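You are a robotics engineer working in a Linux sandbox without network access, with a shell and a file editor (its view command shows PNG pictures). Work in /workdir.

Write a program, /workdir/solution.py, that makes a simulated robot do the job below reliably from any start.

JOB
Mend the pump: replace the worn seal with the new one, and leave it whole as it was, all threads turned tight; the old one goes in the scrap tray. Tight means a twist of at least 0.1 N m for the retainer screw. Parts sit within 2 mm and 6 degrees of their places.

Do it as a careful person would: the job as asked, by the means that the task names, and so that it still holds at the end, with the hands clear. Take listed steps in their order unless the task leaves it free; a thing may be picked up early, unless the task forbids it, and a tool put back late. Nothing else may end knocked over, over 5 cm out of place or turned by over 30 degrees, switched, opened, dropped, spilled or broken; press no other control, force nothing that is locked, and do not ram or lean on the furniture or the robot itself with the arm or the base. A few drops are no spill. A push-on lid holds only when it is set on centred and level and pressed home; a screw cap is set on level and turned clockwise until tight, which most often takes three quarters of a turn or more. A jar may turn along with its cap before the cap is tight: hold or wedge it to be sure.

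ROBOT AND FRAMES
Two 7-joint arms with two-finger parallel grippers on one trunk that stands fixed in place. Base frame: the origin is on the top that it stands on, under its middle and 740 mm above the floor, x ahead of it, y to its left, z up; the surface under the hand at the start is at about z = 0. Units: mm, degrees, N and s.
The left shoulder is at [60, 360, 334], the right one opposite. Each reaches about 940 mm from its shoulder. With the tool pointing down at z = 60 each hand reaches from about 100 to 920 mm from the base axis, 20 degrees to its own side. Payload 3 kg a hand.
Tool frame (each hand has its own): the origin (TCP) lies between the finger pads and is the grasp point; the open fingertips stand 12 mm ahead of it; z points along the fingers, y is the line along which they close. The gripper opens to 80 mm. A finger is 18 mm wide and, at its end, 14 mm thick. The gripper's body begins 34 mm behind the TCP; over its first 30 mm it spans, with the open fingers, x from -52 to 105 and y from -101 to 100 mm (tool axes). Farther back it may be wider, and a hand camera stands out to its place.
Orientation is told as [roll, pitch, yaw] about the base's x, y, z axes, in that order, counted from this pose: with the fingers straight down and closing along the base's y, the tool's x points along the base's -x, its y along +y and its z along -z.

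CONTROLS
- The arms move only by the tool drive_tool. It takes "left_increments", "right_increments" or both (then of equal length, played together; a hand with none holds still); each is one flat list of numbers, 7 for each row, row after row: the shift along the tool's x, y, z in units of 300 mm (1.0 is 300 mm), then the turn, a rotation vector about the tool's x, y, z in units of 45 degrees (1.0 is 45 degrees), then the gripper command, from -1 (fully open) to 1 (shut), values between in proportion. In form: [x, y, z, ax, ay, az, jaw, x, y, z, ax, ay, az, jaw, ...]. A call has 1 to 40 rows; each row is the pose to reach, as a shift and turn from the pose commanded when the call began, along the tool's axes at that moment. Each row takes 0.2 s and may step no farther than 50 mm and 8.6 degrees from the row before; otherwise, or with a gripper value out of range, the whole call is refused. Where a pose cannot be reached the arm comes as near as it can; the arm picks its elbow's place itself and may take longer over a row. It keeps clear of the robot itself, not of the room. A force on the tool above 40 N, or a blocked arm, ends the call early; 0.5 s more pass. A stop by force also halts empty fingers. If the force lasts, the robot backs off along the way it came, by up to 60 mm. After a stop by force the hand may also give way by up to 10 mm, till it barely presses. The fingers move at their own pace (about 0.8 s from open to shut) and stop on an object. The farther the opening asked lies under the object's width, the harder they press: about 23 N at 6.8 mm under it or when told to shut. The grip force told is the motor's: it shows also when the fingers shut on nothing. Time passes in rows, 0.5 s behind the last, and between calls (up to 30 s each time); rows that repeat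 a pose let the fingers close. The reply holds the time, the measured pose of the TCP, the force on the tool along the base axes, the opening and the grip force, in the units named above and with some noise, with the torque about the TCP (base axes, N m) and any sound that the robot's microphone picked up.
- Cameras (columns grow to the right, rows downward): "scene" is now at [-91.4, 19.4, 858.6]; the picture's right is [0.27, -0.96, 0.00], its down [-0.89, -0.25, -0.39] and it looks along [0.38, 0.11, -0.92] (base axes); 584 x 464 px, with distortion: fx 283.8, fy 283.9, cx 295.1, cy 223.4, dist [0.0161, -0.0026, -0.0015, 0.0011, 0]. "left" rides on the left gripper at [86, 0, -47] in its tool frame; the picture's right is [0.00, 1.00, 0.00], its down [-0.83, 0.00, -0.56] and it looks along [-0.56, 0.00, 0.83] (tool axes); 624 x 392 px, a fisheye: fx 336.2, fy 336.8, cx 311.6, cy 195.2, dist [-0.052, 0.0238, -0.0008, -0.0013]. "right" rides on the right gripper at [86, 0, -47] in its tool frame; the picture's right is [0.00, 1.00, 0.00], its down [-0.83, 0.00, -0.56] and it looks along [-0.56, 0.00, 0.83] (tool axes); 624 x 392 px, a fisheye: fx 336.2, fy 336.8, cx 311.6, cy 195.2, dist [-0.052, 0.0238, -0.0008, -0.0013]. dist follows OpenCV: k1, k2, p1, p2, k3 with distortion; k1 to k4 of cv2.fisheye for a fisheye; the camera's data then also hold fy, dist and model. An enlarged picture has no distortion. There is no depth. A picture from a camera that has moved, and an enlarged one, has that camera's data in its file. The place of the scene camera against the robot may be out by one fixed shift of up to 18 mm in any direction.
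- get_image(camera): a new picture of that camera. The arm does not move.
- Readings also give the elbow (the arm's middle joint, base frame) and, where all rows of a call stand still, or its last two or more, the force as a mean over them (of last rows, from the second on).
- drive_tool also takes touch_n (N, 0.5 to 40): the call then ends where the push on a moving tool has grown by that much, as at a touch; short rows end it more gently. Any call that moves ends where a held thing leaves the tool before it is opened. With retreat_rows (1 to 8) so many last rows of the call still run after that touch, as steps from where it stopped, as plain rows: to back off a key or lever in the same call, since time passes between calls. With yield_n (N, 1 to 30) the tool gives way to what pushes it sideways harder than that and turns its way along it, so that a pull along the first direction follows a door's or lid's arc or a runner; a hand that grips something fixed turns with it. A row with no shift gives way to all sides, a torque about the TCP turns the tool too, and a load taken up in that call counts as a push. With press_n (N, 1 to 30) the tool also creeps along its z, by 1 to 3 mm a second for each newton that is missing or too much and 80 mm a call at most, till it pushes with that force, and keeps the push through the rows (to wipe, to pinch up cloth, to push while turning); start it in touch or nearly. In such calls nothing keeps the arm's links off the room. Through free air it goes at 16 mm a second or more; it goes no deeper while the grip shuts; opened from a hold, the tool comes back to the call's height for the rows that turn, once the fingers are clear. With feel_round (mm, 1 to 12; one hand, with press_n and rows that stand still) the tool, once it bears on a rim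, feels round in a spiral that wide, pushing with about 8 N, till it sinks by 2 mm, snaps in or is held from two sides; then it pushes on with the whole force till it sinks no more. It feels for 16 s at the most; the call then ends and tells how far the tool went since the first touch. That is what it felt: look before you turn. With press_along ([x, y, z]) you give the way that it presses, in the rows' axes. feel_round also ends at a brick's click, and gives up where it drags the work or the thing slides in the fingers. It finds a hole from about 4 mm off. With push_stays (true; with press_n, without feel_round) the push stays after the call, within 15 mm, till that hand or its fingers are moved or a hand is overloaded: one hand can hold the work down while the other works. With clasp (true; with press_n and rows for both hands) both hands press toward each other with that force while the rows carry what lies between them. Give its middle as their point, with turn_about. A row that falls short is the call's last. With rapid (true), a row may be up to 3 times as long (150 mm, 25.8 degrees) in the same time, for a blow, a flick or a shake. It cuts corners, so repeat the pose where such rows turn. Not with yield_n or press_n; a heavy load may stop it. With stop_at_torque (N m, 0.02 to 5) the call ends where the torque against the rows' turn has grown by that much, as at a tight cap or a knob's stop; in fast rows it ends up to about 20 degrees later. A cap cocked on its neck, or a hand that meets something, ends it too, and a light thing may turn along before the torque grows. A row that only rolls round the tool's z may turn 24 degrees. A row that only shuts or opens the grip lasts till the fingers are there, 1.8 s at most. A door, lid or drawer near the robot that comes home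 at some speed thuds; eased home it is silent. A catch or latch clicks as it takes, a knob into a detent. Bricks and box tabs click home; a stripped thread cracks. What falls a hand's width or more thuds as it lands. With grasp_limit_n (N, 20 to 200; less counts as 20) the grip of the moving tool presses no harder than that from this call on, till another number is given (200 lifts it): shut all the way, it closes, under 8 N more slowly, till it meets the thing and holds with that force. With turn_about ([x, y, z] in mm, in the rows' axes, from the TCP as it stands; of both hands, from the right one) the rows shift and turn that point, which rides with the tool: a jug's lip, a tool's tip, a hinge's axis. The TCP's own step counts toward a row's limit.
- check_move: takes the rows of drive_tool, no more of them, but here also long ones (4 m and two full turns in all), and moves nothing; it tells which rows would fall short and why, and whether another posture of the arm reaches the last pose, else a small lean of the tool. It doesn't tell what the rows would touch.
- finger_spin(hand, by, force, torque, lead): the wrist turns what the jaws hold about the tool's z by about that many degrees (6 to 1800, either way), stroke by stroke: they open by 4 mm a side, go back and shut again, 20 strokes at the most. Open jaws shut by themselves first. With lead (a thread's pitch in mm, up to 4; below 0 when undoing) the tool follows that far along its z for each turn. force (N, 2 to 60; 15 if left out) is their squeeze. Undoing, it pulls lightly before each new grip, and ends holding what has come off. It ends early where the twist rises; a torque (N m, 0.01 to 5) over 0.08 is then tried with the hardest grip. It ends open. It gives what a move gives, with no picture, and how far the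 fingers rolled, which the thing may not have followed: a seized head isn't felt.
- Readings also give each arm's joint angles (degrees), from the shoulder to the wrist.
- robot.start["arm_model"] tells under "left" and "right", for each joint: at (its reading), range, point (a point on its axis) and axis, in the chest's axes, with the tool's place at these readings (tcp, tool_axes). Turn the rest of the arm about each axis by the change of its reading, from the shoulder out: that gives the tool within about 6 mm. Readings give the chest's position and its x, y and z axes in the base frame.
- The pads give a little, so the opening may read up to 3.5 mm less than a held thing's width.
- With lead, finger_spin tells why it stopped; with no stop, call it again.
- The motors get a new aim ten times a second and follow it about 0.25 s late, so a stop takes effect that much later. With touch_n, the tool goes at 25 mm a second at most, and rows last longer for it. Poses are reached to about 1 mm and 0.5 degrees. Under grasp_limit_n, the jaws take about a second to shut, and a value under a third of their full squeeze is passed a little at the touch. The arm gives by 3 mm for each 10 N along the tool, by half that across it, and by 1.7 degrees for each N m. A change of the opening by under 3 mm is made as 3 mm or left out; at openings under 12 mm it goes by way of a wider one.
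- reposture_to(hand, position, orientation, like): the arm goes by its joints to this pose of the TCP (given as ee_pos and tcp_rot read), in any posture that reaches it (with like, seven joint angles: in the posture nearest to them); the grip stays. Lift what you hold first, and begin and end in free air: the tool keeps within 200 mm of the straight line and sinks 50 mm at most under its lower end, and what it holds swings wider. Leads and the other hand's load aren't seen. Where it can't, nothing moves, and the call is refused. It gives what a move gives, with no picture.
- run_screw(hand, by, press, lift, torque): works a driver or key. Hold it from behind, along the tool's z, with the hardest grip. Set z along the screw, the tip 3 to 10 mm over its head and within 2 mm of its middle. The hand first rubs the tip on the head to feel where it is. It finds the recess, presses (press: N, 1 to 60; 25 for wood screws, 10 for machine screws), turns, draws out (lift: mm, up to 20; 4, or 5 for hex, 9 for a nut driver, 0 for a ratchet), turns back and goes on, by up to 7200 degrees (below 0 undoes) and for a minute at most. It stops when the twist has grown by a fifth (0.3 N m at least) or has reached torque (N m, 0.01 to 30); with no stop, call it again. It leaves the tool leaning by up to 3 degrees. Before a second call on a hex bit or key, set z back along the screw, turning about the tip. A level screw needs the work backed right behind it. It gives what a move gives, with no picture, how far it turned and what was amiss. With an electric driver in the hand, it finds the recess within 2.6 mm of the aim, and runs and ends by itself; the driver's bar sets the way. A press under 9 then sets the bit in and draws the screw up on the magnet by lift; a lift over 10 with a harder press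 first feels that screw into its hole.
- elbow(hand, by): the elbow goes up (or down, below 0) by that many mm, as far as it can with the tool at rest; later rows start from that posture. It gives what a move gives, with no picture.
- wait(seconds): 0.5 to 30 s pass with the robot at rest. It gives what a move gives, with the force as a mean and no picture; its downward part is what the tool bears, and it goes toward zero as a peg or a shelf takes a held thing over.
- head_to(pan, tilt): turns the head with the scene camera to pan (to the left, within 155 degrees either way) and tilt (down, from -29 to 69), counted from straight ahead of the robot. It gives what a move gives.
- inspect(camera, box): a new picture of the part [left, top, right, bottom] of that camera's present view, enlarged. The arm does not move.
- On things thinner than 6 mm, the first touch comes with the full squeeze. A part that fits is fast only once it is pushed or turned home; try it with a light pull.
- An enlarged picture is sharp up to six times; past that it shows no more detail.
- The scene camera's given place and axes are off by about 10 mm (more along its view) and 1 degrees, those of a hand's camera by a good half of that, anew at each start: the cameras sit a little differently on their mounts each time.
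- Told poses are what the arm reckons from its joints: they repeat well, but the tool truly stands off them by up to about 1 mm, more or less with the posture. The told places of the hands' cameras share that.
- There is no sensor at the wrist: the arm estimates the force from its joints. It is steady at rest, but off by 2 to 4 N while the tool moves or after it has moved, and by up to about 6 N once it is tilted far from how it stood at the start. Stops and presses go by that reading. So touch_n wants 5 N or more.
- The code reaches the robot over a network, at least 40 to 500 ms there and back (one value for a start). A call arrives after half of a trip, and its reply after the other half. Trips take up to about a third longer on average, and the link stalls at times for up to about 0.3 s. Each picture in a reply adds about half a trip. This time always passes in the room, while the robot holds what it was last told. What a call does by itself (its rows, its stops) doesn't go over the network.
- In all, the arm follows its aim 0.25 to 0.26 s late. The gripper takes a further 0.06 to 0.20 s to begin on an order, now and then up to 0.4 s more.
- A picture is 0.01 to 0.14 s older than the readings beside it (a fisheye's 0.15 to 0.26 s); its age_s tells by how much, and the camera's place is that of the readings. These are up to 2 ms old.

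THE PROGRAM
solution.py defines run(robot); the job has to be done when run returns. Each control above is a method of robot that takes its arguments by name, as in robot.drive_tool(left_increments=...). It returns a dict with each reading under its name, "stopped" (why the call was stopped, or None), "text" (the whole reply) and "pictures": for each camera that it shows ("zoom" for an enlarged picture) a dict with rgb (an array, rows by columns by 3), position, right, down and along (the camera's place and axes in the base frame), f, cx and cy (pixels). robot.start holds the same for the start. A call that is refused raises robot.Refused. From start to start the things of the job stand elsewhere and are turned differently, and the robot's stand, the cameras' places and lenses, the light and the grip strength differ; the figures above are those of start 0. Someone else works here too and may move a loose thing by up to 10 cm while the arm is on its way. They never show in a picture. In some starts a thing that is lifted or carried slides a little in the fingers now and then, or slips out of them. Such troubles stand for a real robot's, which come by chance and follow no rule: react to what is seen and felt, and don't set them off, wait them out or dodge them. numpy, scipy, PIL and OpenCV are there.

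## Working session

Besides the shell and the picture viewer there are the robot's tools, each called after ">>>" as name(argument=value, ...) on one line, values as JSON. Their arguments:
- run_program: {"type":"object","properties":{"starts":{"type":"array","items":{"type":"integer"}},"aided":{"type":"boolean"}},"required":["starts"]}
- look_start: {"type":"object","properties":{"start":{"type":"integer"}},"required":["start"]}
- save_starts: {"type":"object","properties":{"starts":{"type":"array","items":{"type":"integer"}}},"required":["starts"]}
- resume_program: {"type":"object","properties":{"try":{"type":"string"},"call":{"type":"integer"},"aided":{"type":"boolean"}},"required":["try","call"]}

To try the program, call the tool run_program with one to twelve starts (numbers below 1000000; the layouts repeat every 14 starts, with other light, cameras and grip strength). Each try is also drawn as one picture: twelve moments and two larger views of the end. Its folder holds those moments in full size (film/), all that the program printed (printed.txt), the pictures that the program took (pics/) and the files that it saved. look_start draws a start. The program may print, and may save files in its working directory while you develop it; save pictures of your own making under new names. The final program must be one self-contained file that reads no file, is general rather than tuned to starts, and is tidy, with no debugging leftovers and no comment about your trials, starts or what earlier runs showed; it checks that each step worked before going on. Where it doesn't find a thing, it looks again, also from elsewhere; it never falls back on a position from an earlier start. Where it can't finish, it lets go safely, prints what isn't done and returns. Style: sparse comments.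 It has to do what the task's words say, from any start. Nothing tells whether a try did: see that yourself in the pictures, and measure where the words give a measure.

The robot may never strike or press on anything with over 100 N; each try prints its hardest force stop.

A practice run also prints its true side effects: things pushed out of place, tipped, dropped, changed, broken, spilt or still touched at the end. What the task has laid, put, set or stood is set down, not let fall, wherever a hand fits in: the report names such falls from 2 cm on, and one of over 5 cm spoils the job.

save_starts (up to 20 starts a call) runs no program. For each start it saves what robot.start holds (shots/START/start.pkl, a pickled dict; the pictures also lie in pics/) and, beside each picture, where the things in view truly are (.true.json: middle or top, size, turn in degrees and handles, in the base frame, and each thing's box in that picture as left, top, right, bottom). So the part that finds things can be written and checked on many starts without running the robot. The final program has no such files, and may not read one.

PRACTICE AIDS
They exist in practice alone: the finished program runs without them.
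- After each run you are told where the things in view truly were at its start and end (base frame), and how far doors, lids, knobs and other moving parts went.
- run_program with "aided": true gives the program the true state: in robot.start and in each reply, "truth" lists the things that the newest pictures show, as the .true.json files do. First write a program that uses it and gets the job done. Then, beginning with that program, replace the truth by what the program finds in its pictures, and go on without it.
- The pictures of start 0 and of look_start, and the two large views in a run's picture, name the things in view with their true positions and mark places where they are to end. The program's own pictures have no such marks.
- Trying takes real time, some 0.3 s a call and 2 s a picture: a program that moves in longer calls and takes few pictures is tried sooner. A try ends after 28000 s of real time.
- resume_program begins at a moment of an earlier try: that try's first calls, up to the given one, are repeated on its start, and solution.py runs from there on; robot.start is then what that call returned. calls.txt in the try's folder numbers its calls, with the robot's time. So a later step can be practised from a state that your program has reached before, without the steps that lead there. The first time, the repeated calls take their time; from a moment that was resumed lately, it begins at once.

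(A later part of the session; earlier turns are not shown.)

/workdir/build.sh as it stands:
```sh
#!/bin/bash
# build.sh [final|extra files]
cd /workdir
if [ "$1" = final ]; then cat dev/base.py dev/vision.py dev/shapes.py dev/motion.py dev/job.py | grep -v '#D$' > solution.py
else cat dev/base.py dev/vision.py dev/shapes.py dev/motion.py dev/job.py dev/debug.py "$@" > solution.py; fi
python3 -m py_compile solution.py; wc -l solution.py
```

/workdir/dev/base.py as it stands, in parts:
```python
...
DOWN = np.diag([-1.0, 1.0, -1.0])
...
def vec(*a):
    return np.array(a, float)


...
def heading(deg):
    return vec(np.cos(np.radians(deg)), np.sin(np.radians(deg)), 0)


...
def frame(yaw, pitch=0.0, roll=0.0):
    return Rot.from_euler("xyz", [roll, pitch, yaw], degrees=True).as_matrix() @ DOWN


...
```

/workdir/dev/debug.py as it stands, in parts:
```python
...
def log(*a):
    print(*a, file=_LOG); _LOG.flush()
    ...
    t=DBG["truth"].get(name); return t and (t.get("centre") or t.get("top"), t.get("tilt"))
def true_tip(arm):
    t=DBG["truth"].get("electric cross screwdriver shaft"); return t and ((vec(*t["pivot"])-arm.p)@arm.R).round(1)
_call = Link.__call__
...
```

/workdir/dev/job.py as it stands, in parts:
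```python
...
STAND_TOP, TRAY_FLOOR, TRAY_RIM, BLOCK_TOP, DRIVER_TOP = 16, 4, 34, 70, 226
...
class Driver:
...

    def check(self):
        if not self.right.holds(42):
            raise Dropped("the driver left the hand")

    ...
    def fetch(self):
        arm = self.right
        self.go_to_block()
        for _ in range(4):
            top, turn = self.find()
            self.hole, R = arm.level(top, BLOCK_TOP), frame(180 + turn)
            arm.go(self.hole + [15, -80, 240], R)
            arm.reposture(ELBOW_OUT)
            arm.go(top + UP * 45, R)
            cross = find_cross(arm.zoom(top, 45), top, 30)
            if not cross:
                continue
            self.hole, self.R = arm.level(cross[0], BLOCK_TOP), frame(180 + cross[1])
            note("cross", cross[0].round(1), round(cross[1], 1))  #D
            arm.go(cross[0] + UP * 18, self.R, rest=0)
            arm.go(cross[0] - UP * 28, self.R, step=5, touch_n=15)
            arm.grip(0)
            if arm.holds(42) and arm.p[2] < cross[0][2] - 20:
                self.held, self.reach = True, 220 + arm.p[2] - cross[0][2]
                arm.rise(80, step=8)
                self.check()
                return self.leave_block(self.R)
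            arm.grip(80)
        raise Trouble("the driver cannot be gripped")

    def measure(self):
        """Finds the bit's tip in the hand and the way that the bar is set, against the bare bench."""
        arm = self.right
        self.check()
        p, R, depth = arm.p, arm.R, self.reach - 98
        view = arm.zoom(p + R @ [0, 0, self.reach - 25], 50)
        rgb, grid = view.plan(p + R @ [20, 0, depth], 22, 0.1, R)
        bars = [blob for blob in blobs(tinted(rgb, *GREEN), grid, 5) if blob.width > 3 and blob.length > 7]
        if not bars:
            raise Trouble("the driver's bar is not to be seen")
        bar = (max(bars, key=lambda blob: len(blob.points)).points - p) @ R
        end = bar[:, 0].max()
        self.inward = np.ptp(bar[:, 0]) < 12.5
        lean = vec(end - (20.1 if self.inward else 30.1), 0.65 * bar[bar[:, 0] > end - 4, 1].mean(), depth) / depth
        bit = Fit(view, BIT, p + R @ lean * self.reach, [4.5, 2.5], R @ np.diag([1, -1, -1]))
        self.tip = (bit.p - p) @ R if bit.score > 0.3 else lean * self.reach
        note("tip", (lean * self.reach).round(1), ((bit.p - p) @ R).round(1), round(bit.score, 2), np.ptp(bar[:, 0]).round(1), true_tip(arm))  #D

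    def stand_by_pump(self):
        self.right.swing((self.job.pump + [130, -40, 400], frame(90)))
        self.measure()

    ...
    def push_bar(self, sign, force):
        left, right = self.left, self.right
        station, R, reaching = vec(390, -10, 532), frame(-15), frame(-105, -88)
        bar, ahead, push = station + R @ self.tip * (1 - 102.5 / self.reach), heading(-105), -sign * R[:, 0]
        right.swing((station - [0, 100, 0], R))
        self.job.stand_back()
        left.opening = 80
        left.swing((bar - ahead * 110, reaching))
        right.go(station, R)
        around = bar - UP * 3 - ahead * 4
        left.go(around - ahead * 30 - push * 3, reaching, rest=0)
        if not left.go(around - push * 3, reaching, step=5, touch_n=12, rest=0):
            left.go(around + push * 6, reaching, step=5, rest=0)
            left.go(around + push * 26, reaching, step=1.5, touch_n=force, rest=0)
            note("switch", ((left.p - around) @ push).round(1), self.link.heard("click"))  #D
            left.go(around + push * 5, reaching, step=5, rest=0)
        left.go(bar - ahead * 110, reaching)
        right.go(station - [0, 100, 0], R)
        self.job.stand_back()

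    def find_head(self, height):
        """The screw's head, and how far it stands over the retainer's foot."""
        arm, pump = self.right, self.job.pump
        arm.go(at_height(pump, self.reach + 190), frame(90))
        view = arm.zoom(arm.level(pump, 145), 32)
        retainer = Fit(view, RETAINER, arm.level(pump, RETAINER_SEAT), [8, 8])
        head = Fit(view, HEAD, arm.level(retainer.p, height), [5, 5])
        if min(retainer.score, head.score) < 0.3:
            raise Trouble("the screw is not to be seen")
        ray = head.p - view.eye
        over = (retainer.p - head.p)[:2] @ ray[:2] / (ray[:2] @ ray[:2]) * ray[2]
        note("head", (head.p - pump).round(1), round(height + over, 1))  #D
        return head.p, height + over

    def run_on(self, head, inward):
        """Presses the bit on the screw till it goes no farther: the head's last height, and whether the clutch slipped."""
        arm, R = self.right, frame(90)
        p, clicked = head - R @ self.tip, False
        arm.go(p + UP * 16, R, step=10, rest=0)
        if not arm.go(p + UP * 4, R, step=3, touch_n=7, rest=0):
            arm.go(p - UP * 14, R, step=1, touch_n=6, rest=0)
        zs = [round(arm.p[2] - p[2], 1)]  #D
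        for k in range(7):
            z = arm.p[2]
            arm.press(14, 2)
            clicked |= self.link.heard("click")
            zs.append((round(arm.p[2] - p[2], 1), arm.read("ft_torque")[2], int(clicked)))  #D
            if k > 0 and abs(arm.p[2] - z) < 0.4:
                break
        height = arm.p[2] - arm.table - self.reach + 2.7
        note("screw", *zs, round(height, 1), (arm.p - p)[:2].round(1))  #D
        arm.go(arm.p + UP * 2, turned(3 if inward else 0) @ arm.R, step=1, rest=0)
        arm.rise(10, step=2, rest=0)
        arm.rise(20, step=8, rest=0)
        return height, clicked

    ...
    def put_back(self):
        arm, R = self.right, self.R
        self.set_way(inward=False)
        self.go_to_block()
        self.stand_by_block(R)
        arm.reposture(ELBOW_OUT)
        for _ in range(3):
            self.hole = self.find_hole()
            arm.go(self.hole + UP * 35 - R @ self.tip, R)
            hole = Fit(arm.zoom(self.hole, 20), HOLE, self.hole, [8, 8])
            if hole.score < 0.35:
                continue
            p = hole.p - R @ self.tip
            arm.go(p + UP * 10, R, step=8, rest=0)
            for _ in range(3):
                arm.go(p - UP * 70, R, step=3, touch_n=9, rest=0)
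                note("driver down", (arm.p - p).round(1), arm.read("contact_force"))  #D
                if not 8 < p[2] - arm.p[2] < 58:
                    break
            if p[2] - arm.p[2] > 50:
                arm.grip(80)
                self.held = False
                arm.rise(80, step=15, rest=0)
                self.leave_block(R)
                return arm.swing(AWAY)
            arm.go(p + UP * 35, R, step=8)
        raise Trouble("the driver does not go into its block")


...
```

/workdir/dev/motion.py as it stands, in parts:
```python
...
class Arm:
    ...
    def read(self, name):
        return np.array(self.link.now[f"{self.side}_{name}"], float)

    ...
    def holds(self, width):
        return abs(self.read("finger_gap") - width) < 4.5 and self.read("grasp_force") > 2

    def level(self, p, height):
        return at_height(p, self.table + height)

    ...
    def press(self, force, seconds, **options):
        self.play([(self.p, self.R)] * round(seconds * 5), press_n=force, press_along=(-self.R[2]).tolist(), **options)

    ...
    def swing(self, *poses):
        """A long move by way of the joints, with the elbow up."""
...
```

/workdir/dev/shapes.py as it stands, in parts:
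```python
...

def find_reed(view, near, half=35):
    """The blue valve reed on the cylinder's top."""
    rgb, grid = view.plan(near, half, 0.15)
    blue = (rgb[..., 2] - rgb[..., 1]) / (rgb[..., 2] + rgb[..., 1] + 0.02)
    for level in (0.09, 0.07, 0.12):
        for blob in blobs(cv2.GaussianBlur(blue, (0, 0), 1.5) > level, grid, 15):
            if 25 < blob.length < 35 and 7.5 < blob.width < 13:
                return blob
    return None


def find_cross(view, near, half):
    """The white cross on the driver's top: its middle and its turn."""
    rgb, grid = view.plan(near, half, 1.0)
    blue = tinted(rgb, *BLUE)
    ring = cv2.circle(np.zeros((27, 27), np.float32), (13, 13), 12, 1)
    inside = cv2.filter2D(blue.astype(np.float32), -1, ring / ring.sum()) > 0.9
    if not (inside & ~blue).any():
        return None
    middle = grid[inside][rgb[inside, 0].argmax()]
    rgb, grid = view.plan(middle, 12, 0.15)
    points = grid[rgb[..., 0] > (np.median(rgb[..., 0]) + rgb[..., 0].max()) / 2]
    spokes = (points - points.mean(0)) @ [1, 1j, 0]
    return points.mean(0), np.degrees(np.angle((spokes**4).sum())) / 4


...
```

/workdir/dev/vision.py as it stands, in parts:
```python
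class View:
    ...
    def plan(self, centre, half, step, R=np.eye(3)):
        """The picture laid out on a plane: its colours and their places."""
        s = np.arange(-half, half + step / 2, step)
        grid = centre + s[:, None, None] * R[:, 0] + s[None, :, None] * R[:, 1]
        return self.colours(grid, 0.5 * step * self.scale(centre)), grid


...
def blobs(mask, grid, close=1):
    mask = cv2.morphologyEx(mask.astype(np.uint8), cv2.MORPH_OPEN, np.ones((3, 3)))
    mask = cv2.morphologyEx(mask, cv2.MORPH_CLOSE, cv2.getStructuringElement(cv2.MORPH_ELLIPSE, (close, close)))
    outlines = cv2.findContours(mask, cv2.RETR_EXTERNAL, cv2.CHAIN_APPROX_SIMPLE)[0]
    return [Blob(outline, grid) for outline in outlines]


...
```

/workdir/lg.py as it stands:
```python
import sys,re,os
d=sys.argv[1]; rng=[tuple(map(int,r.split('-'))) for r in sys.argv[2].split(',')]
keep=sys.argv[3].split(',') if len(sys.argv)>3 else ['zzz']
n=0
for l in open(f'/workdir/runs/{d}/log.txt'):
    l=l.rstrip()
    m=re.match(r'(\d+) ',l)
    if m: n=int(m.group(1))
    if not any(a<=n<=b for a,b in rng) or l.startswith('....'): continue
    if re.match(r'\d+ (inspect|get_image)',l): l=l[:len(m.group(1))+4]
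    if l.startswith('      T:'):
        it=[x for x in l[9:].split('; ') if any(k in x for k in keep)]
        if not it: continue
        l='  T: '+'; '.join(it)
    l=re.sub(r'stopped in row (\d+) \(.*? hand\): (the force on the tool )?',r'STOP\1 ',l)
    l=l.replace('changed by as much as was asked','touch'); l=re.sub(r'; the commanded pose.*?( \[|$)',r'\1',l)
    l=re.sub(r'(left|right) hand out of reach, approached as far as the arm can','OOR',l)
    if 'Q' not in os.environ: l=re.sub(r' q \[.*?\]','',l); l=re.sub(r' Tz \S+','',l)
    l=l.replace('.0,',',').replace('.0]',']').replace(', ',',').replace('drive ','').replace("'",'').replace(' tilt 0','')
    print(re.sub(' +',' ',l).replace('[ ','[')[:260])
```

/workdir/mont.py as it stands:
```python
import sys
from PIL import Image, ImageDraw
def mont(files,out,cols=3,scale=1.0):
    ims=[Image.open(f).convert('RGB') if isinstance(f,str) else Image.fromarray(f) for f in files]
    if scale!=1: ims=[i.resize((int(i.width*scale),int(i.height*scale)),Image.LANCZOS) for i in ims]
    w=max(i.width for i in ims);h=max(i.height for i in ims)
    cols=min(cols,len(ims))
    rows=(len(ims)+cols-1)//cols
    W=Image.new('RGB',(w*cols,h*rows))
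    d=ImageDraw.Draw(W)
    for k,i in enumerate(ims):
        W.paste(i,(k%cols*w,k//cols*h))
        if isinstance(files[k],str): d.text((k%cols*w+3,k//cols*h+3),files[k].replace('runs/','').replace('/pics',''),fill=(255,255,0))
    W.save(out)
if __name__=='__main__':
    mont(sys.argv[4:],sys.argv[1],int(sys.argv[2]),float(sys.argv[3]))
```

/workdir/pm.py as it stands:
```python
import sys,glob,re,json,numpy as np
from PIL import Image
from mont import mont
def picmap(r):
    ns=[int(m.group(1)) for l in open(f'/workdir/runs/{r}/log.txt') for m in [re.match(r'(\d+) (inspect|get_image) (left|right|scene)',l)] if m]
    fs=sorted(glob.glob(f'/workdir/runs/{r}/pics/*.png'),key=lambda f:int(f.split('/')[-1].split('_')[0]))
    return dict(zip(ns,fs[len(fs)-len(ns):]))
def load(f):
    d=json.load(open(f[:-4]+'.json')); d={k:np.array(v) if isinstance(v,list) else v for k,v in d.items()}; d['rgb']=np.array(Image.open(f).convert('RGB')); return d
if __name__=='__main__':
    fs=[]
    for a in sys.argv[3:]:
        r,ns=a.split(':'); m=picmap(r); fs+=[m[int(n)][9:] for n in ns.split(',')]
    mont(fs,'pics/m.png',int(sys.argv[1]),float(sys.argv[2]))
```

View /workdir/pics/m.png

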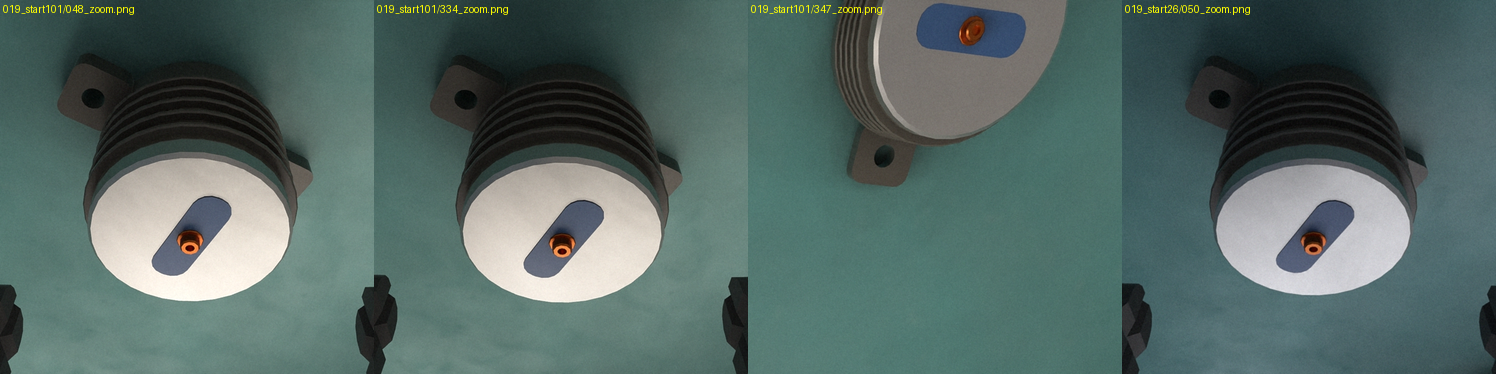

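```bash
cd /workdir && cat > ed.py <<'E'
def ed(f,*pairs):
    s=open(f).read()
    for a,b in zip(pairs[::2],pairs[1::2]):
        if s.count(a)!=1: print('!!',s.count(a),'matches:',a[:80]); continue
        s=s.replace(a,b)
    open(f,'w').write(s)
def cut(f,a,b,new):
    s=open(f).read(); i=s.index(a); j=s.index(b,i+1) if b else len(s); open(f,'w').write(s[:i]+new+s[j:])
E
python3 - <<'E'
from ed import *
ed('dev/vision.py','for outline in outlines]','for outline in outlines if cv2.contourArea(outline) > 20]')
cut('dev/shapes.py','def find_reed','def find_cross','''def find_reed(view, near, half=35):
    """The blue valve reed on the cylinder's top."""
    rgb, grid = view.plan(near, half, 0.15)
    blue = cv2.GaussianBlur((rgb[..., 2] - rgb[..., 1]) / (rgb[..., 2] + rgb[..., 1] + 0.02), (0, 0), 1.5)
    found = [blob for level in np.arange(0.02, 0.16, 0.02) for blob in blobs(blue > level, grid, 15)
             if 25 < blob.length < 35 and 2.5 < blob.length / blob.width < 3.6]
    return found[(len(found) - 1) // 2] if found else None


''')
ed('dev/job.py',
'''    def check(self):
        if not self.right.holds(42):''','''    @staticmethod
    def upright(yaw):
        """The hand leans on the upright driver, so that its camera sees the bit past the bar."""
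        return frame(yaw, -6)

    def check(self):
        if not self.right.holds(42):''',
'self.hole, R = arm.level(top, BLOCK_TOP), frame(180 + turn)','self.hole, R = arm.level(top, BLOCK_TOP), self.upright(180 + turn)',
'self.hole, self.R = arm.level(cross[0], BLOCK_TOP), frame(180 + cross[1])','self.hole, self.R = arm.level(cross[0], BLOCK_TOP), self.upright(180 + cross[1])',
'p, R, depth = arm.p, arm.R, self.reach - 98','p, R, depth = arm.p, arm.R @ self.upright(0).T @ DOWN, self.reach - 98',
'self.tip = (bit.p - p) @ R if bit.score > 0.3 else lean * self.reach','self.tip = (bit.p - p if bit.score > 0.35 else R @ lean * self.reach) @ arm.R',
'true_tip(arm))','true_tip(arm, R))',
'''        self.right.swing((self.job.pump + [130, -40, 400], frame(90)))
        self.measure()''','''        self.right.swing((self.job.pump + [130, -40, 400], self.upright(90)))
        self.measure()''',
'vec(390, -10, 532), frame(-15), frame(-105, -88)','vec(390, -10, 532), self.upright(-15), frame(-105, -88)',
'-sign * R[:, 0]','sign * heading(-15)',
'self.reach + 190), frame(90))','self.reach + 190), self.upright(90))',
'arm, R = self.right, frame(90)','arm, R = self.right, self.upright(90)',
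'''                if not 8 < p[2] - arm.p[2] < 58:
                    break
''','''                if p[2] - arm.p[2] > 58:
                    break
                if p[2] - arm.p[2] < 8:
                    arm.press(6, 1, feel_round=4)
''')
ed('dev/debug.py','def true_tip(arm):','def true_tip(arm,R):','@arm.R).round(1)','@R).round(1)')
E
./build.sh; cat > nt.sh <<'E'
#!/bin/bash
# nt.sh runprefix pattern
for d in /workdir/runs/$1*; do echo -n "${d##*_start}: "; grep -E "^   (>>|fit)" $d/log.txt | grep -E -- "$2" | sed 's/^   >>//; s/^   fit/f/; s/ tilt 0//; s/  */ /g; s/\[ /[/g; s/ \]/]/g' | tr '\n' '|'; echo; done
E
chmod +x nt.sh
```

```text
1120 solution.py
```

>>> run_program(starts=[39,40,77,1,2,3,5,7,8,11,12,14], aided=true)

```text
start 39: the program ran to its end; ended at 500 s after 265 calls; force stops 0; side effects: none; picture: runs/020_start39/film.png
truly, at the start (base frame, mm): new seal middle [250.0, -310.0, 20.0], turned -90.0 degrees; finned cylinder middle [190.0, -90.0, 134.0], turned -90.0 degrees; cup seal leaflet middle [522.0, 214.0, 133.0], turned -77.0 degrees
truly, at the end (base frame, mm): new seal middle [190.0, -90.0, 134.0], turned -156.0 degrees; seal retainer middle [190.0, -90.0, 139.0], turned -91.0 degrees; finned cylinder middle [190.0, -90.0, 134.0], turned -89.0 degrees; retainer screw middle [190.0, -90.0, 137.0], turned 81.0 degrees; worn seal middle [253.0, 549.0, 8.0], turned 147.0 degrees; scrap tray top [250.0, 553.0, 4.0], turned 180.0 degrees; returned twin pump middle [181.0, -30.0, 120.0], turned -90.0 degrees; cross screwdriver middle [39.0, -181.0, 15.0], turned -83.0 degrees
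truly, parts that move: way bar (green end pushed in: it drives in; red: o slides from -5 (shut) to 5 (open) mm: -5 at the start, -5 to 5 on the way, -5 at the end; electric cross screwdriver shaft turns from 0 (shut) to 360 (open) degrees: 0 at the start, 0 to 5683.9 on the way, 3430.6 at the end
The pump is mended.

start 40: the program ran to its end; ended at 483 s after 266 calls; force stops 0; side effects: none; picture: runs/020_start40/film.png
truly, at the start (base frame, mm): new seal middle [200.0, -310.0, 20.0], turned -90.0 degrees; finned cylinder middle [140.0, -90.0, 134.0], turned -90.0 degrees; scrap tray top [200.0, 550.0, 4.0], turned -180.0 degrees; cup seal leaflet middle [404.0, 323.0, 133.0], turned -104.0 degrees
truly, at the end (base frame, mm): new seal middle [139.0, -90.0, 134.0], turned -159.0 degrees; seal retainer middle [139.0, -90.0, 139.0], turned -90.0 degrees; finned cylinder middle [139.0, -90.0, 134.0], turned -89.0 degrees; retainer screw middle [139.0, -90.0, 137.0], turned -90.0 degrees; worn seal middle [203.0, 546.0, 8.0], turned 147.0 degrees; scrap tray top [200.0, 553.0, 4.0], turned 180.0 degrees; returned twin pump middle [131.0, -30.0, 120.0], turned -90.0 degrees; cross screwdriver middle [-8.0, -177.0, 15.0], turned -75.0 degrees; electric cross screwdriver middle [203.0, 331.0, 159.0], turned -102.0 degrees
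truly, parts that move: way bar (green end pushed in: it drives in; red: o slides from -5 (shut) to 5 (open) mm: -5 at the start, -5 to 5 on the way, -5 at the end; electric cross screwdriver shaft turns from 0 (shut) to 360 (open) degrees: -0 at the start, -0 to 5874.6 on the way, 3639.1 at the end
The pump is mended.

start 77: the program ran to its end; ended at 311 s after 228 calls; force stops 0; side effects: rs block power is still touched; rs worn was dropped, not set down; picture: runs/020_start77/film.png
truly, at the start (base frame, mm): new seal middle [250.0, -260.0, 20.0], turned -90.0 degrees; finned cylinder middle [190.0, -40.0, 134.0], turned -90.0 degrees; scrap tray top [250.0, 600.0, 4.0], turned -180.0 degrees; cup seal leaflet middle [454.0, 336.0, 133.0], turned -80.0 degrees; electric cross screwdriver middle [211.0, 390.0, 159.0], turned -90.0 degrees
truly, at the end (base frame, mm): new seal middle [250.0, -260.0, 20.0], turned -90.0 degrees; seal retainer middle [340.0, -60.0, 8.0], turned -90.0 degrees; finned cylinder middle [430.0, -170.0, 24.0], turned -90.0 degrees; retainer screw middle [339.0, -60.0, 13.0], turned 114.0 degrees; worn seal middle [146.0, -42.0, 116.0], turned -94.0 degrees; scrap tray top [250.0, 600.0, 4.0], turned -180.0 degrees; electric cross screwdriver middle [478.0, -421.0, 359.0], turned 125.0 degrees; way bar (green end pushed in: it drives in; red: o middle [470.0, -427.0, 309.0], slid to -5.0 (shut -5.0, open 5.0); electric cross screwdriver shaft middle [469.0, -426.0, 255.0], turned to 7404.1 degrees (shut 0.0, open 360.0); returned twin pump middle [181.0, 21.0, 120.0], turned -90.0 degrees; cross screwdriver middle [93.0, -195.0, 15.0], turned -69.0 degrees
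truly, parts that move: way bar (green end pushed in: it drives in; red: o slides from -5 (shut) to 5 (open) mm: -5 at the start, -5 to -5 on the way, -5 at the end; electric cross screwdriver shaft turns from 0 (shut) to 360 (open) degrees: -0 at the start, -0 to 7404.1 on the way, 7404.1 at the end
Stopped: the worn seal cannot be gripped. Not done: scrap the worn seal, fit the new seal, refit the retainer, tighten the screw, put the driver back, refit the cylinder.

start 1: the program ran to its end; ended at 481 s after 263 calls; force stops 0; side effects: none; picture: runs/020_start1/film.png
truly, at the start (base frame, mm): new seal middle [250.0, -260.0, 20.0], turned -90.0 degrees; finned cylinder middle [190.0, -40.0, 134.0], turned -90.0 degrees; scrap tray top [250.0, 600.0, 4.0], turned -180.0 degrees; cup seal leaflet middle [497.0, 444.0, 133.0], turned -79.0 degrees; electric cross screwdriver middle [211.0, 390.0, 159.0], turned -90.0 degrees
truly, at the end (base frame, mm): new seal middle [190.0, -39.0, 134.0], turned -156.0 degrees; seal retainer middle [191.0, -40.0, 139.0], turned -89.0 degrees; finned cylinder middle [190.0, -40.0, 134.0], turned -89.0 degrees; retainer screw middle [190.0, -40.0, 137.0], turned 21.0 degrees; worn seal middle [255.0, 599.0, 8.0], turned 150.0 degrees; scrap tray top [250.0, 600.0, 4.0], turned 180.0 degrees; returned twin pump middle [182.0, 20.0, 120.0], turned -90.0 degrees; cross screwdriver middle [132.0, -203.0, 15.0], turned -65.0 degrees; electric cross screwdriver middle [208.0, 388.0, 159.0], turned -90.0 degrees
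truly, parts that move: way bar (green end pushed in: it drives in; red: o slides from -5 (shut) to 5 (open) mm: -5 at the start, -5 to 5 on the way, -5 at the end; electric cross screwdriver shaft turns from 0 (shut) to 360 (open) degrees: -0 at the start, -0 to 7424.4 on the way, 5105.8 at the end
The pump is mended.

start 2: the program ran to its end; ended at 557 s after 284 calls; force stops 0; side effects: none; picture: runs/020_start2/film.png
truly, at the start (base frame, mm): new seal middle [250.0, -310.0, 20.0], turned -90.0 degrees; finned cylinder middle [190.0, -90.0, 134.0], turned -90.0 degrees; scrap tray top [250.0, 550.0, 4.0], turned -180.0 degrees; cup seal leaflet middle [473.0, 410.0, 133.0], turned -89.0 degrees; electric cross screwdriver middle [211.0, 340.0, 159.0], turned -90.0 degrees; tool block middle [210.0, 340.0, 35.0], turned -90.0 degrees
truly, at the end (base frame, mm): seal retainer middle [190.0, -91.0, 139.0], turned -90.0 degrees; finned cylinder middle [190.0, -90.0, 134.0], turned -90.0 degrees; worn seal middle [253.0, 549.0, 8.0], turned 149.0 degrees; scrap tray top [250.0, 553.0, 4.0], turned 180.0 degrees; returned twin pump middle [181.0, -30.0, 120.0], turned -90.0 degrees; cross screwdriver middle [163.0, -285.0, 15.0], turned -90.0 degrees
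truly, parts that move: way bar (green end pushed in: it drives in; red: o slides from -5 (shut) to 5 (open) mm: -5 at the start, -5 to 5 on the way, -5 at the end; electric cross screwdriver shaft turns from 0 (shut) to 360 (open) degrees: 0 at the start, 0 to 6022 on the way, 3851.1 at the end
The pump is mended.

start 3: the program ran to its end; ended at 490 s after 263 calls; force stops 0; side effects: none; picture: runs/020_start3/film.png
truly, at the start (base frame, mm): new seal middle [250.0, -260.0, 20.0], turned -90.0 degrees; finned cylinder middle [190.0, -40.0, 134.0], turned -90.0 degrees; scrap tray top [250.0, 600.0, 4.0], turned -180.0 degrees; cup seal leaflet middle [492.0, 430.0, 133.0], turned -96.0 degrees; electric cross screwdriver middle [211.0, 390.0, 159.0], turned -90.0 degrees; way bar (green end pushed in: it drives in; red: o middle [216.0, 390.0, 108.0], slid to -5.0 (shut -5.0, open 5.0)
truly, at the end (base frame, mm): new seal middle [190.0, -40.0, 134.0], turned -161.0 degrees; seal retainer middle [190.0, -40.0, 139.0], turned -90.0 degrees; finned cylinder middle [190.0, -40.0, 134.0], turned -89.0 degrees; retainer screw middle [189.0, -40.0, 137.0], turned 10.0 degrees; worn seal middle [257.0, 600.0, 8.0], turned 150.0 degrees; scrap tray top [250.0, 600.0, 4.0], turned 180.0 degrees; returned twin pump middle [181.0, 20.0, 120.0], turned -90.0 degrees; cross screwdriver middle [180.0, -251.0, 15.0], turned -89.0 degrees
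truly, parts that move: way bar (green end pushed in: it drives in; red: o slides from -5 (shut) to 5 (open) mm: -5 at the start, -5 to 5 on the way, -5 at the end; electric cross screwdriver shaft turns from 0 (shut) to 360 (open) degrees: -0 at the start, -0 to 4534.1 on the way, 2325 at the end
The pump is mended.

start 5: the program ran to its end; ended at 526 s after 267 calls; force stops 0; side effects: none; picture: runs/020_start5/film.png
truly, at the start (base frame, mm): new seal middle [250.0, -260.0, 20.0], turned -90.0 degrees; finned cylinder middle [190.0, -40.0, 134.0], turned -90.0 degrees; scrap tray top [250.0, 600.0, 4.0], turned -180.0 degrees; cup seal leaflet middle [574.0, 384.0, 133.0], turned -91.0 degrees; electric cross screwdriver middle [211.0, 390.0, 159.0], turned -90.0 degrees; way bar (green end pushed in: it drives in; red: o middle [216.0, 390.0, 108.0], slid to -5.0 (shut -5.0, open 5.0); electric cross screwdriver shaft middle [210.0, 390.0, 55.0], turned to -0.0 degrees (shut 0.0, open 360.0)
truly, at the end (base frame, mm): new seal middle [190.0, -41.0, 134.0], turned -155.0 degrees; seal retainer middle [191.0, -41.0, 139.0], turned -89.0 degrees; finned cylinder middle [190.0, -41.0, 134.0], turned -90.0 degrees; retainer screw middle [190.0, -41.0, 137.0], turned 96.0 degrees; worn seal middle [256.0, 601.0, 8.0], turned 150.0 degrees; scrap tray top [250.0, 604.0, 4.0], turned -180.0 degrees; returned twin pump middle [181.0, 19.0, 120.0], turned -90.0 degrees; cross screwdriver middle [74.0, -158.0, 15.0], turned -90.0 degrees
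truly, parts that move: way bar (green end pushed in: it drives in; red: o slides from -5 (shut) to 5 (open) mm: -5 at the start, -5 to 5 on the way, -5 at the end; electric cross screwdriver shaft turns from 0 (shut) to 360 (open) degrees: -0 at the start, -0 to 5703.6 on the way, 3490.8 at the end
The pump is mended.

start 7: the program ran to its end; ended at 540 s after 276 calls; force stops 0; side effects: none; picture: runs/020_start7/film.png
truly, at the start (base frame, mm): new seal middle [250.0, -260.0, 20.0], turned -90.0 degrees; finned cylinder middle [190.0, -40.0, 134.0], turned -90.0 degrees; scrap tray top [250.0, 600.0, 4.0], turned -180.0 degrees; cup seal leaflet middle [454.0, 336.0, 133.0], turned -80.0 degrees
truly, at the end (base frame, mm): new seal middle [191.0, -39.0, 134.0], turned -154.0 degrees; seal retainer middle [191.0, -40.0, 139.0], turned -89.0 degrees; finned cylinder middle [191.0, -40.0, 134.0], turned -89.0 degrees; retainer screw middle [191.0, -39.0, 137.0], turned 100.0 degrees; worn seal middle [256.0, 600.0, 8.0], turned 149.0 degrees; scrap tray top [250.0, 602.0, 4.0], turned -180.0 degrees; returned twin pump middle [181.0, 20.0, 120.0], turned -90.0 degrees; cross screwdriver middle [93.0, -195.0, 15.0], turned -69.0 degrees
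truly, parts that move: way bar (green end pushed in: it drives in; red: o slides from -5 (shut) to 5 (open) mm: -5 at the start, -5 to 5 on the way, -5 at the end; electric cross screwdriver shaft turns from 0 (shut) to 360 (open) degrees: -0 at the start, -0 to 6423.8 on the way, 4166.6 at the end
The pump is mended.

start 8: the program ran to its end; ended at 505 s after 266 calls; force stops 0; side effects: none; picture: runs/020_start8/film.png
truly, at the start (base frame, mm): new seal middle [250.0, -260.0, 20.0], turned -90.0 degrees; finned cylinder middle [190.0, -40.0, 134.0], turned -90.0 degrees; scrap tray top [250.0, 600.0, 4.0], turned -180.0 degrees; cup seal leaflet middle [443.0, 465.0, 133.0], turned -97.0 degrees; electric cross screwdriver middle [211.0, 390.0, 159.0], turned -90.0 degrees; way bar (green end pushed in: it drives in; red: o middle [216.0, 390.0, 108.0], slid to -5.0 (shut -5.0, open 5.0); electric cross screwdriver shaft middle [210.0, 390.0, 55.0], turned to -0.0 degrees (shut 0.0, open 360.0)
truly, at the end (base frame, mm): new seal middle [190.0, -40.0, 134.0], turned -156.0 degrees; seal retainer middle [190.0, -40.0, 139.0], turned -93.0 degrees; finned cylinder middle [190.0, -40.0, 134.0], turned -89.0 degrees; retainer screw middle [190.0, -40.0, 137.0], turned 17.0 degrees; worn seal middle [254.0, 603.0, 8.0], turned 150.0 degrees; scrap tray top [250.0, 604.0, 4.0], turned -180.0 degrees; returned twin pump middle [181.0, 20.0, 120.0], turned -90.0 degrees; cross screwdriver middle [140.0, -216.0, 15.0], turned -83.0 degrees; electric cross screwdriver middle [207.0, 389.0, 159.0], turned -90.0 degrees
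truly, parts that move: way bar (green end pushed in: it drives in; red: o slides from -5 (shut) to 5 (open) mm: -5 at the start, -5 to 5 on the way, -5 at the end; electric cross screwdriver shaft turns from 0 (shut) to 360 (open) degrees: -0 at the start, -0 to 5976.5 on the way, 3745.1 at the end
The pump is mended.

start 11: the program ran to its end; ended at 516 s after 273 calls; force stops 0; side effects: none; picture: runs/020_start11/film.png
truly, at the start (base frame, mm): new seal middle [250.0, -310.0, 20.0], turned -90.0 degrees; finned cylinder middle [190.0, -90.0, 134.0], turned -90.0 degrees; scrap tray top [250.0, 550.0, 4.0], turned -180.0 degrees; cup seal leaflet middle [522.0, 214.0, 133.0], turned -77.0 degrees; electric cross screwdriver middle [211.0, 340.0, 159.0], turned -90.0 degrees; way bar (green end pushed in: it drives in; red: o middle [216.0, 340.0, 108.0], slid to -5.0 (shut -5.0, open 5.0)
truly, at the end (base frame, mm): new seal middle [190.0, -91.0, 134.0], turned -155.0 degrees; seal retainer middle [190.0, -91.0, 139.0], turned -90.0 degrees; finned cylinder middle [190.0, -90.0, 134.0], turned -89.0 degrees; retainer screw middle [190.0, -90.0, 137.0], turned -158.0 degrees; worn seal middle [254.0, 549.0, 8.0], turned 147.0 degrees; scrap tray top [250.0, 550.0, 4.0], turned 180.0 degrees; returned twin pump middle [181.0, -30.0, 120.0], turned -90.0 degrees; cross screwdriver middle [39.0, -181.0, 15.0], turned -83.0 degrees
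truly, parts that move: way bar (green end pushed in: it drives in; red: o slides from -5 (shut) to 5 (open) mm: -5 at the start, -5 to 5 on the way, -5 at the end; electric cross screwdriver shaft turns from 0 (shut) to 360 (open) degrees: -0 at the start, -0 to 5806.8 on the way, 3555.1 at the end
The pump is mended.

start 12: the program ran to its end; ended at 506 s after 266 calls; force stops 0; side effects: none; picture: runs/020_start12/film.png
truly, at the start (base frame, mm): new seal middle [200.0, -310.0, 20.0], turned -90.0 degrees; finned cylinder middle [140.0, -90.0, 134.0], turned -90.0 degrees; scrap tray top [200.0, 550.0, 4.0], turned -180.0 degrees; cup seal leaflet middle [404.0, 323.0, 133.0], turned -104.0 degrees; electric cross screwdriver middle [199.0, 333.0, 159.0], turned -101.0 degrees; way bar (green end pushed in: it drives in; red: o middle [205.0, 332.0, 109.0], slid to -5.0 (shut -5.0, open 5.0)
truly, at the end (base frame, mm): new seal middle [139.0, -90.0, 134.0], turned -155.0 degrees; seal retainer middle [140.0, -90.0, 139.0], turned -89.0 degrees; finned cylinder middle [139.0, -90.0, 134.0], turned -89.0 degrees; retainer screw middle [140.0, -90.0, 137.0], turned 101.0 degrees; worn seal middle [201.0, 548.0, 8.0], turned 151.0 degrees; scrap tray top [200.0, 552.0, 4.0], turned 180.0 degrees; returned twin pump middle [132.0, -30.0, 120.0], turned -90.0 degrees; cross screwdriver middle [-8.0, -177.0, 15.0], turned -75.0 degrees; electric cross screwdriver middle [199.0, 332.0, 159.0], turned -102.0 degrees
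truly, parts that move: way bar (green end pushed in: it drives in; red: o slides from -5 (shut) to 5 (open) mm: -5 at the start, -5 to 5 on the way, -5 at the end; electric cross screwdriver shaft turns from 0 (shut) to 360 (open) degrees: -0 at the start, -0 to 4992.4 on the way, 2672.9 at the end
The pump is mended.

start 14: the program ran to its end; ended at 293 s after 187 calls; force stops 0; side effects: rs block power is still touched; picture: runs/020_start14/film.png
truly, at the start (base frame, mm): new seal middle [250.0, -260.0, 20.0], turned -90.0 degrees; finned cylinder middle [190.0, -40.0, 134.0], turned -90.0 degrees; scrap tray top [250.0, 600.0, 4.0], turned 180.0 degrees; cup seal leaflet middle [483.0, 404.0, 133.0], turned -93.0 degrees; electric cross screwdriver middle [211.0, 390.0, 159.0], turned -90.0 degrees; tool block middle [210.0, 390.0, 35.0], turned -90.0 degrees
truly, at the end (base frame, mm): new seal middle [250.0, -260.0, 20.0], turned -90.0 degrees; seal retainer middle [340.0, -61.0, 8.0], turned -90.0 degrees; finned cylinder middle [431.0, -170.0, 24.0], turned -90.0 degrees; retainer screw middle [339.0, -61.0, 13.0], turned 69.0 degrees; worn seal middle [187.0, -40.0, 137.0], turned -95.0 degrees; scrap tray top [250.0, 600.0, 4.0], turned 180.0 degrees; electric cross screwdriver middle [478.0, -422.0, 359.0], turned 125.0 degrees; way bar (green end pushed in: it drives in; red: o middle [469.0, -428.0, 309.0], slid to -5.0 (shut -5.0, open 5.0); electric cross screwdriver shaft middle [469.0, -429.0, 255.0], turned to 5198.8 degrees (shut 0.0, open 360.0); returned twin pump middle [182.0, 20.0, 120.0], turned -90.0 degrees; cross screwdriver middle [159.0, -224.0, 15.0], turned -97.0 degrees
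truly, parts that move: way bar (green end pushed in: it drives in; red: o slides from -5 (shut) to 5 (open) mm: -5 at the start, -5 to -5 on the way, -5 at the end; electric cross screwdriver shaft turns from 0 (shut) to 360 (open) degrees: -0 at the start, -0 to 5198.8 on the way, 5198.8 at the end
Stopped: the worn seal cannot be gripped. Not done: scrap the worn seal, fit the new seal, refit the retainer, tighten the screw, put the driver back, refit the cylinder.
```

```bash
cd /workdir; ./nt.sh 020 '!!!|stays|scrap' | sed 's/[0-9]* !!! search new seal|//'; python3 lg.py 020_start14 148-168 worn,'seal ret'
```

```text
1: 90 stays 0.89 0.33 ([190.0, -40.0, 134.0], 0)|114 scrap -0.5|
11: 90 stays 0.15 0.93 ([189.0, -91.0, 151.0], 0)|100 stays 0.9 0.31 ([189.0, -90.0, 134.0], 0)|125 scrap 6.0|
12: 92 stays 0.87 0.37 ([140.0, -90.0, 134.0], 0)|117 scrap 10.3|143 !!! slid new seal [0.4 -1.1 0.6] 0|158 !!! slid retainer [-0.5 -0.4 0.9] 1|
14: 92 stays 0.14 0.95 ([191.0, -40.0, 151.0], 0)|102 stays 0.84 0.25 ([191.0, -40.0, 134.0], 0)|117 !!! dropped worn seal [192.4 -39.1 285.7]|118 !!! search worn seal|130 !!! search worn seal|142 !!! search worn seal|154 !!! search worn seal|166 !!! search worn seal|178 !!! search worn seal|
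2: 90 stays 0.85 0.15 ([190.0, -90.0, 134.0], 0)|115 scrap 4.7|255 !!! dropped cylinder [429.9 -219.2 180.]|256 !!! search cylinder|276 !!! slid cylinder [-3.4 6.9 1.8] 9|
3: 89 stays 0.88 0.22 ([190.0, -40.0, 134.0], 0)|113 scrap 1.0|
39: 91 stays 0.91 0.3 ([190.0, -90.0, 134.0], 0)|116 scrap 5.0|156 !!! slid retainer [-0.7 0.4 -0.9] 0|
40: 92 stays 0.91 0.34 ([140.0, -90.0, 134.0], 0)|117 scrap 9.2|143 !!! slid new seal [-0.3 0.2 -0.8] 0|
5: 94 stays 0.84 0.28 ([190.0, -40.0, 134.0], 0)|118 scrap 1.2|
7: 93 stays 0.15 0.85 ([190.0, -40.0, 151.0], 0)|103 stays 0.76 0.38 ([190.0, -40.0, 134.0], 0)|127 scrap 1.2|
77: 103 stays 0.15 0.95 ([190.0, -40.0, 151.0], 0)|113 stays 0.09 0.87 ([190.0, -40.0, 151.0], 0)|123 stays 0.11 0.88 ([190.0, -40.0, 151.0], 1)|133 stays 0.89 0.36 ([189.0, -39.0, 134.0], 0)|148 !!! dropped worn seal [190.1 -38.8 307.1]|149 !!! search worn seal|161 !!! search worn seal|178 !!! search worn seal|195 !!! search worn seal|207 !!! search worn seal|219 !!! search worn seal|
8: 93 stays 0.94 0.44 ([190.0, -40.0, 134.0], 0)|117 scrap 0.6|157 !!! slid retainer [-0.2 -0.2 1.1] 0|
148 l 251.8 [320.6,-78.7,230.9] [0.3,0.1,-175.1] F [-0.4,-1.5,0.3] g 61.0 0.1
149 get
150 ins
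 fit150 SEAL 2 [241.8 -269.1 0.8] [-0.3 -0.9 0. ] yaw 0.0 score 0.47
151 ins
 fit151 SEAL 2 [341.2 -59.5 0.8] [0.1 -2.8 0. ] yaw 0.0 score 0.41
152 l 255.9 [321.4,-79.2,229.4] [-0.1,-0.1,120.1] F [-0.1,-2.4,0.2] g 61.0 0.1
153 l 258.0 [341.4,-59.7,58.9] [0.1,0.2,120.2] F [-0.6,0.8,-0.2] g 61.0 0.0
154 ins
 fit154 SEAL 2 [341.6 -62.1 0.8] [0.4 -2.5 0. ] yaw 0.0 score 0.25
 >>154 !!! search worn seal
155 get
156 ins
 fit156 SEAL 2 [342.2 -61.8 0.8] [-1.7 2.9 0. ] yaw 0.0 score 0.25
157 ins
 fit157 SEAL 2 [231.4 -68.2 0.8] [0. -0.5 0. ] yaw 0.0 score 0.18
158 ins
 fit158 SEAL 2 [361.6 66.7 0.8] [-1.8 0.9 0. ] yaw 0.0 score 0.08
159 l 263.9 [321,-78.6,229.9] [-0.3,-0.1,-175.2] F [-1.6,-0.8,0.9] g 61.0 0.1
160 l 265.1 [321.1,-78.8,230.2] [0.2,0.1,-174.8] F [-1.7,-0.6,-0.2] g 61.0 0.0
161 get
162 ins
 fit162 SEAL 2 [242. -269.1 0.8] [-0.6 -0.8 0. ] yaw 0.0 score 0.47
163 ins
 fit163 SEAL 2 [341. -60. 0.8] [0.9 1.3 0. ] yaw 0.0 score 0.39
164 l 269.1 [321.5,-78.6,229.7] [0,0,119.9] F [-1.4,-0.6,1.1] g 61.0 0.1
165 l 271.2 [340.4,-60,59] [0,0,120.1] F [1,-0.2,0.4] g 61.0 0.0
166 ins
 fit166 SEAL 2 [341.7 -61.9 0.8] [0.7 -1.9 0. ] yaw 0.0 score 0.25
 >>166 !!! search worn seal
167 get
168 ins
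 fit168 SEAL 2 [341. -62.7 0.8] [-3.4 2.3 0. ] yaw 0.0 score 0.26
```

```bash
cd /workdir && python3 lg.py 020_start14 113-121 worn; python3 lg.py 020_start77 146-151 worn;  python3 lg.py 020_start2 252-258,268-284 finned | grep -v ' ins$'; ./nt.sh 020_start77 'screw|head'; python3 pm.py 3 0.8 020_start14:119 020_start77:150 020_start2:257
```

```text
113 l 211.4 [191.9,-39.1,143] [0.1,-0.1,120.2] F [-0.3,-0.4,-0.4] g 61.0 0.0 {touch_n: 12}
114 l 212.6 [191.2,-39.6,143] [-0.3,0,120.2] F [-2,-1.8,0.7] g 42.1 4.8 {grasp_limit_n: 200}
 T: worn seal ([191,-40,134],-92,0)
115 l 214.7 [191.5,-39.5,153.8] [-0.4,0,120.2] F [-0.6,-1.1,-1.7] g 42.1 4.5
 T: worn seal ([192,-40,145],-92,0)
116 l 215.8 [191.8,-40.2,164.5] [-0.4,0.1,120.2] F [-1.7,-0.1,-0.7] g 42.1 4.6
 T: worn seal ([192,-40,155],-92,0)
117 l 217.3 [192.4,-39.1,285.7] [-0.3,0.1,120.2] F [0.2,-0.1,0] g 40.0 0.0 STOP4 the held thing left the tool
 T: worn seal ([187,-40,137],-95,9)
 >>117 !!! dropped worn seal [192.4 -39.1 285.7]
118 l 218.4 [192.3,-39.2,295.6] [-0.4,0,120.2] F [-0.1,-1.1,-1.1] g 79.9 0.1
 >>118 !!! search worn seal
119 get
120 ins
 fit120 SEAL 2 [170.8 4.4 0.8] [3. 5.1 0. ] yaw 0.0 score 0.29
121 ins
 fit121 SEAL 2 [170.5 4.5 0.8] [4.2 -6.8 0. ] yaw 0.0 score 0.29
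146 l 241.2 [189.9,-39.4,153.4] [-0.2,-0.3,120.1] F [-0.1,-0.3,0.4] g 42.1 6.4
 T: worn seal ([190,-39,144],-91,0)
147 l 242.1 [189.7,-40.2,164.9] [-0.2,-0.3,120.1] F [-0.1,-0.2,-0.5] g 42.1 6.6
 T: worn seal ([189,-40,155],-91,0)
148 l 243.7 [190.1,-38.8,307.1] [0.3,-0.1,120] F [0.7,0.1,-0.8] g 40.0 0.1 STOP5 the held thing left the tool [heard: thud]
 T: worn seal ([146,-42,116],-92,43)
 >>148 !!! dropped worn seal [190.1 -38.8 307.1]
149 l 244.7 [190,-38.8,317.2] [0.3,-0.1,120] F [1.2,-0.3,-1] g 79.9 0.1
 T: worn seal ([146,-42,116],-94,42)
 >>149 !!! search worn seal
150 get
151 ins
 fit151 SEAL 2 [78.7 -181.3 0.9] [-4.3 8. 0. ] yaw 0.0 score 0.15
252 l 482.8 [429.9,-219.8,31.7] [0.3,-0.1,119.6] F [-1.4,-0.8,-0.3] g 56.9 20.1 {grasp_limit_n: 200}
253 l 484.9 [429.8,-219.5,41.4] [0.3,-0.1,119.6] F [-0.8,0.2,-1.3] g 56.9 19.7
 T: finned cylinde ([430,-219,34],-91,0)
254 l 487.2 [429.9,-219.1,88.3] [0.3,-0.1,119.6] F [-1.2,-0.2,-0.3] g 56.9 20.0
 T: finned cylinde ([430,-218,81],-91,0)
255 l 488.7 [429.9,-219.2,180] [0.4,-0.2,119.6] F [-1,-0.2,-0.1] g 0.0 13.9 STOP3 the held thing left the tool
 T: finned cylinde ([421,-221,24],-78,0)
 >>255 !!! dropped cylinder [429.9 -219.2 180. ]
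256 l 489.7 [429.9,-219,219.7] [0.2,-0.2,119.6] F [-1.7,-0.6,-0.4] g 77.6 1.0
 >>256 !!! search cylinder
257 get
 fit258 CYLINDER 2 [421.1 -221.3 0.5] [-0. 0. 0.] yaw 11.9 score 0.77
268 l 508.0 [189.9,-88.9,190.2] [-0.1,-0.4,116.3] F [-0.4,-1.3,-1] g 56.9 20.5
 T: finned cylinde ([190,-89,183],-94,0)
269 l 509.1 [189.7,-89,185.5] [-0.1,-0.4,116.9] F [0.1,0.3,-1.4] g 56.9 20.4
 T: finned cylinde ([190,-89,178],-93,0)
270 l 515.8 [190.1,-89.2,152.5] [0,-0.5,116.8] F [0.4,-0.2,1.1] g 56.9 19.8 {touch_n: 6} STOP30 touch
 T: finned cylinde ([191,-89,145],-93,0)
271 l 518.5 [191.6,-91.2,149.2] [0.2,-0.4,116.3] F [-0.4,-3.7,11.1] g 56.9 20.0 {press_n: 14}
 T: finned cylinde ([192,-91,143],-92,7)
272 l 535.3 [192.4,-94.5,147.4] [-0.5,-0.4,116] F [3.9,5,6.7] g 56.9 20.1 {press_n: 10,feel_round: 3} [the left tool went since the first touch: [0.8,-3.1,-2.1]]
 T: finned cylinde ([192,-92,143],-94,10)
 >>272 install cylinder 11.3 8.0 6.2 [2.4 -5.7]
273 l 537.4 [191.6,-94.8,152.2] [-0.9,-0.3,115.7] F [3.3,-1.3,-3.3] g 56.9 20.3
 T: finned cylinde ([191,-93,147],-94,10)
274 l 539.7 [190.8,-94.4,200.5] [-0.8,-0.4,115.7] F [0.4,0.9,-1.7] g 56.9 19.6
 T: finned cylinde ([190,-92,196],-94,9)
275 l 540.7 [189.6,-89,203.3] [0,-0.6,116.7] F [-1.3,-0.2,-1.4] g 56.9 19.9
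 T: finned cylinde ([189,-87,198],-93,10)
 fit276 CYLINDER 6 [189.2 -88.2 172.6] [-1.1 2. 0. ] yaw 3.9 score 0.31
 fit276 CYLINDER 6 [186.9 -83.3 174.4] [-3.4 6.9 1.8] tilt 9 yaw -2.0 score 0.73
 >>276 !!! slid cylinder [-3.4 6.9 1.8] 9
277 l 542.9 [191.6,-91.6,190.3] [0,8.8,118.8] F [-0.6,1.5,-0.9] g 56.9 20.1
 T: finned cylinde ([191,-90,185],-91,0)
278 l 543.9 [191.6,-92.2,184] [-0.1,8.2,119.4] F [-1,1.4,0.2] g 56.9 20.0
 T: finned cylinde ([192,-91,179],-90,1)
279 l 548.6 [191.4,-91.9,164.6] [0.2,8.4,119.3] F [-1.3,0.4,-0.4] g 56.9 19.8 {touch_n: 6} STOP20 touch
 T: finned cylinde ([191,-91,159],-90,1)
280 l 551.3 [190.6,-91.8,139.1] [0.1,8.8,119.3] F [-6.3,3.3,12.7] g 56.9 20.1 {press_n: 14}
 T: finned cylinde ([190,-90,134],-90,0)
 >>280 install cylinder 24.6 -0.9 [-0.9 -0.2]
281 l 553.2 [190.6,-91.6,139.1] [0.1,8.8,119.3] F [-0.8,-0.4,0.1] g 75.7 0.1 {grasp_limit_n: 200}
282 l 555.1 [191.9,-91.1,182.6] [0.1,8.8,119.3] F [-0.7,0.1,-0.1] g 75.7 0.0
 fit283 CYLINDER 2 [190.2 -90.2 110.5] [-0. 0. 0.] yaw 0.4 score 0.85
 >>283 confirm cylinder [-0.6 -0.1 110.5]
284 l 557.3 [192,-92.4,292.5] [0,8.5,119.3] F [-0.4,0.5,-0.3] g 75.7 0.1
77: 64 head [-0.5 1.6 151.9] 149.7|69 screw 0.4 (0.3, 0.17, 0) (0.3, 0.16, 0) 153.0 [0.5 0.7]|74 head [0.1 0.2 157.9] 149.7|78 head [-0.2 1.5 151.9] 149.6|84 screw -2.0 (0.5, 0.01, 0) (3.4, 0.02, 0) (3.4, 0.02, 0) 156.1 [0.6 0.5]|89 head [-0.3 1.3 157.9] 154.2|
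```

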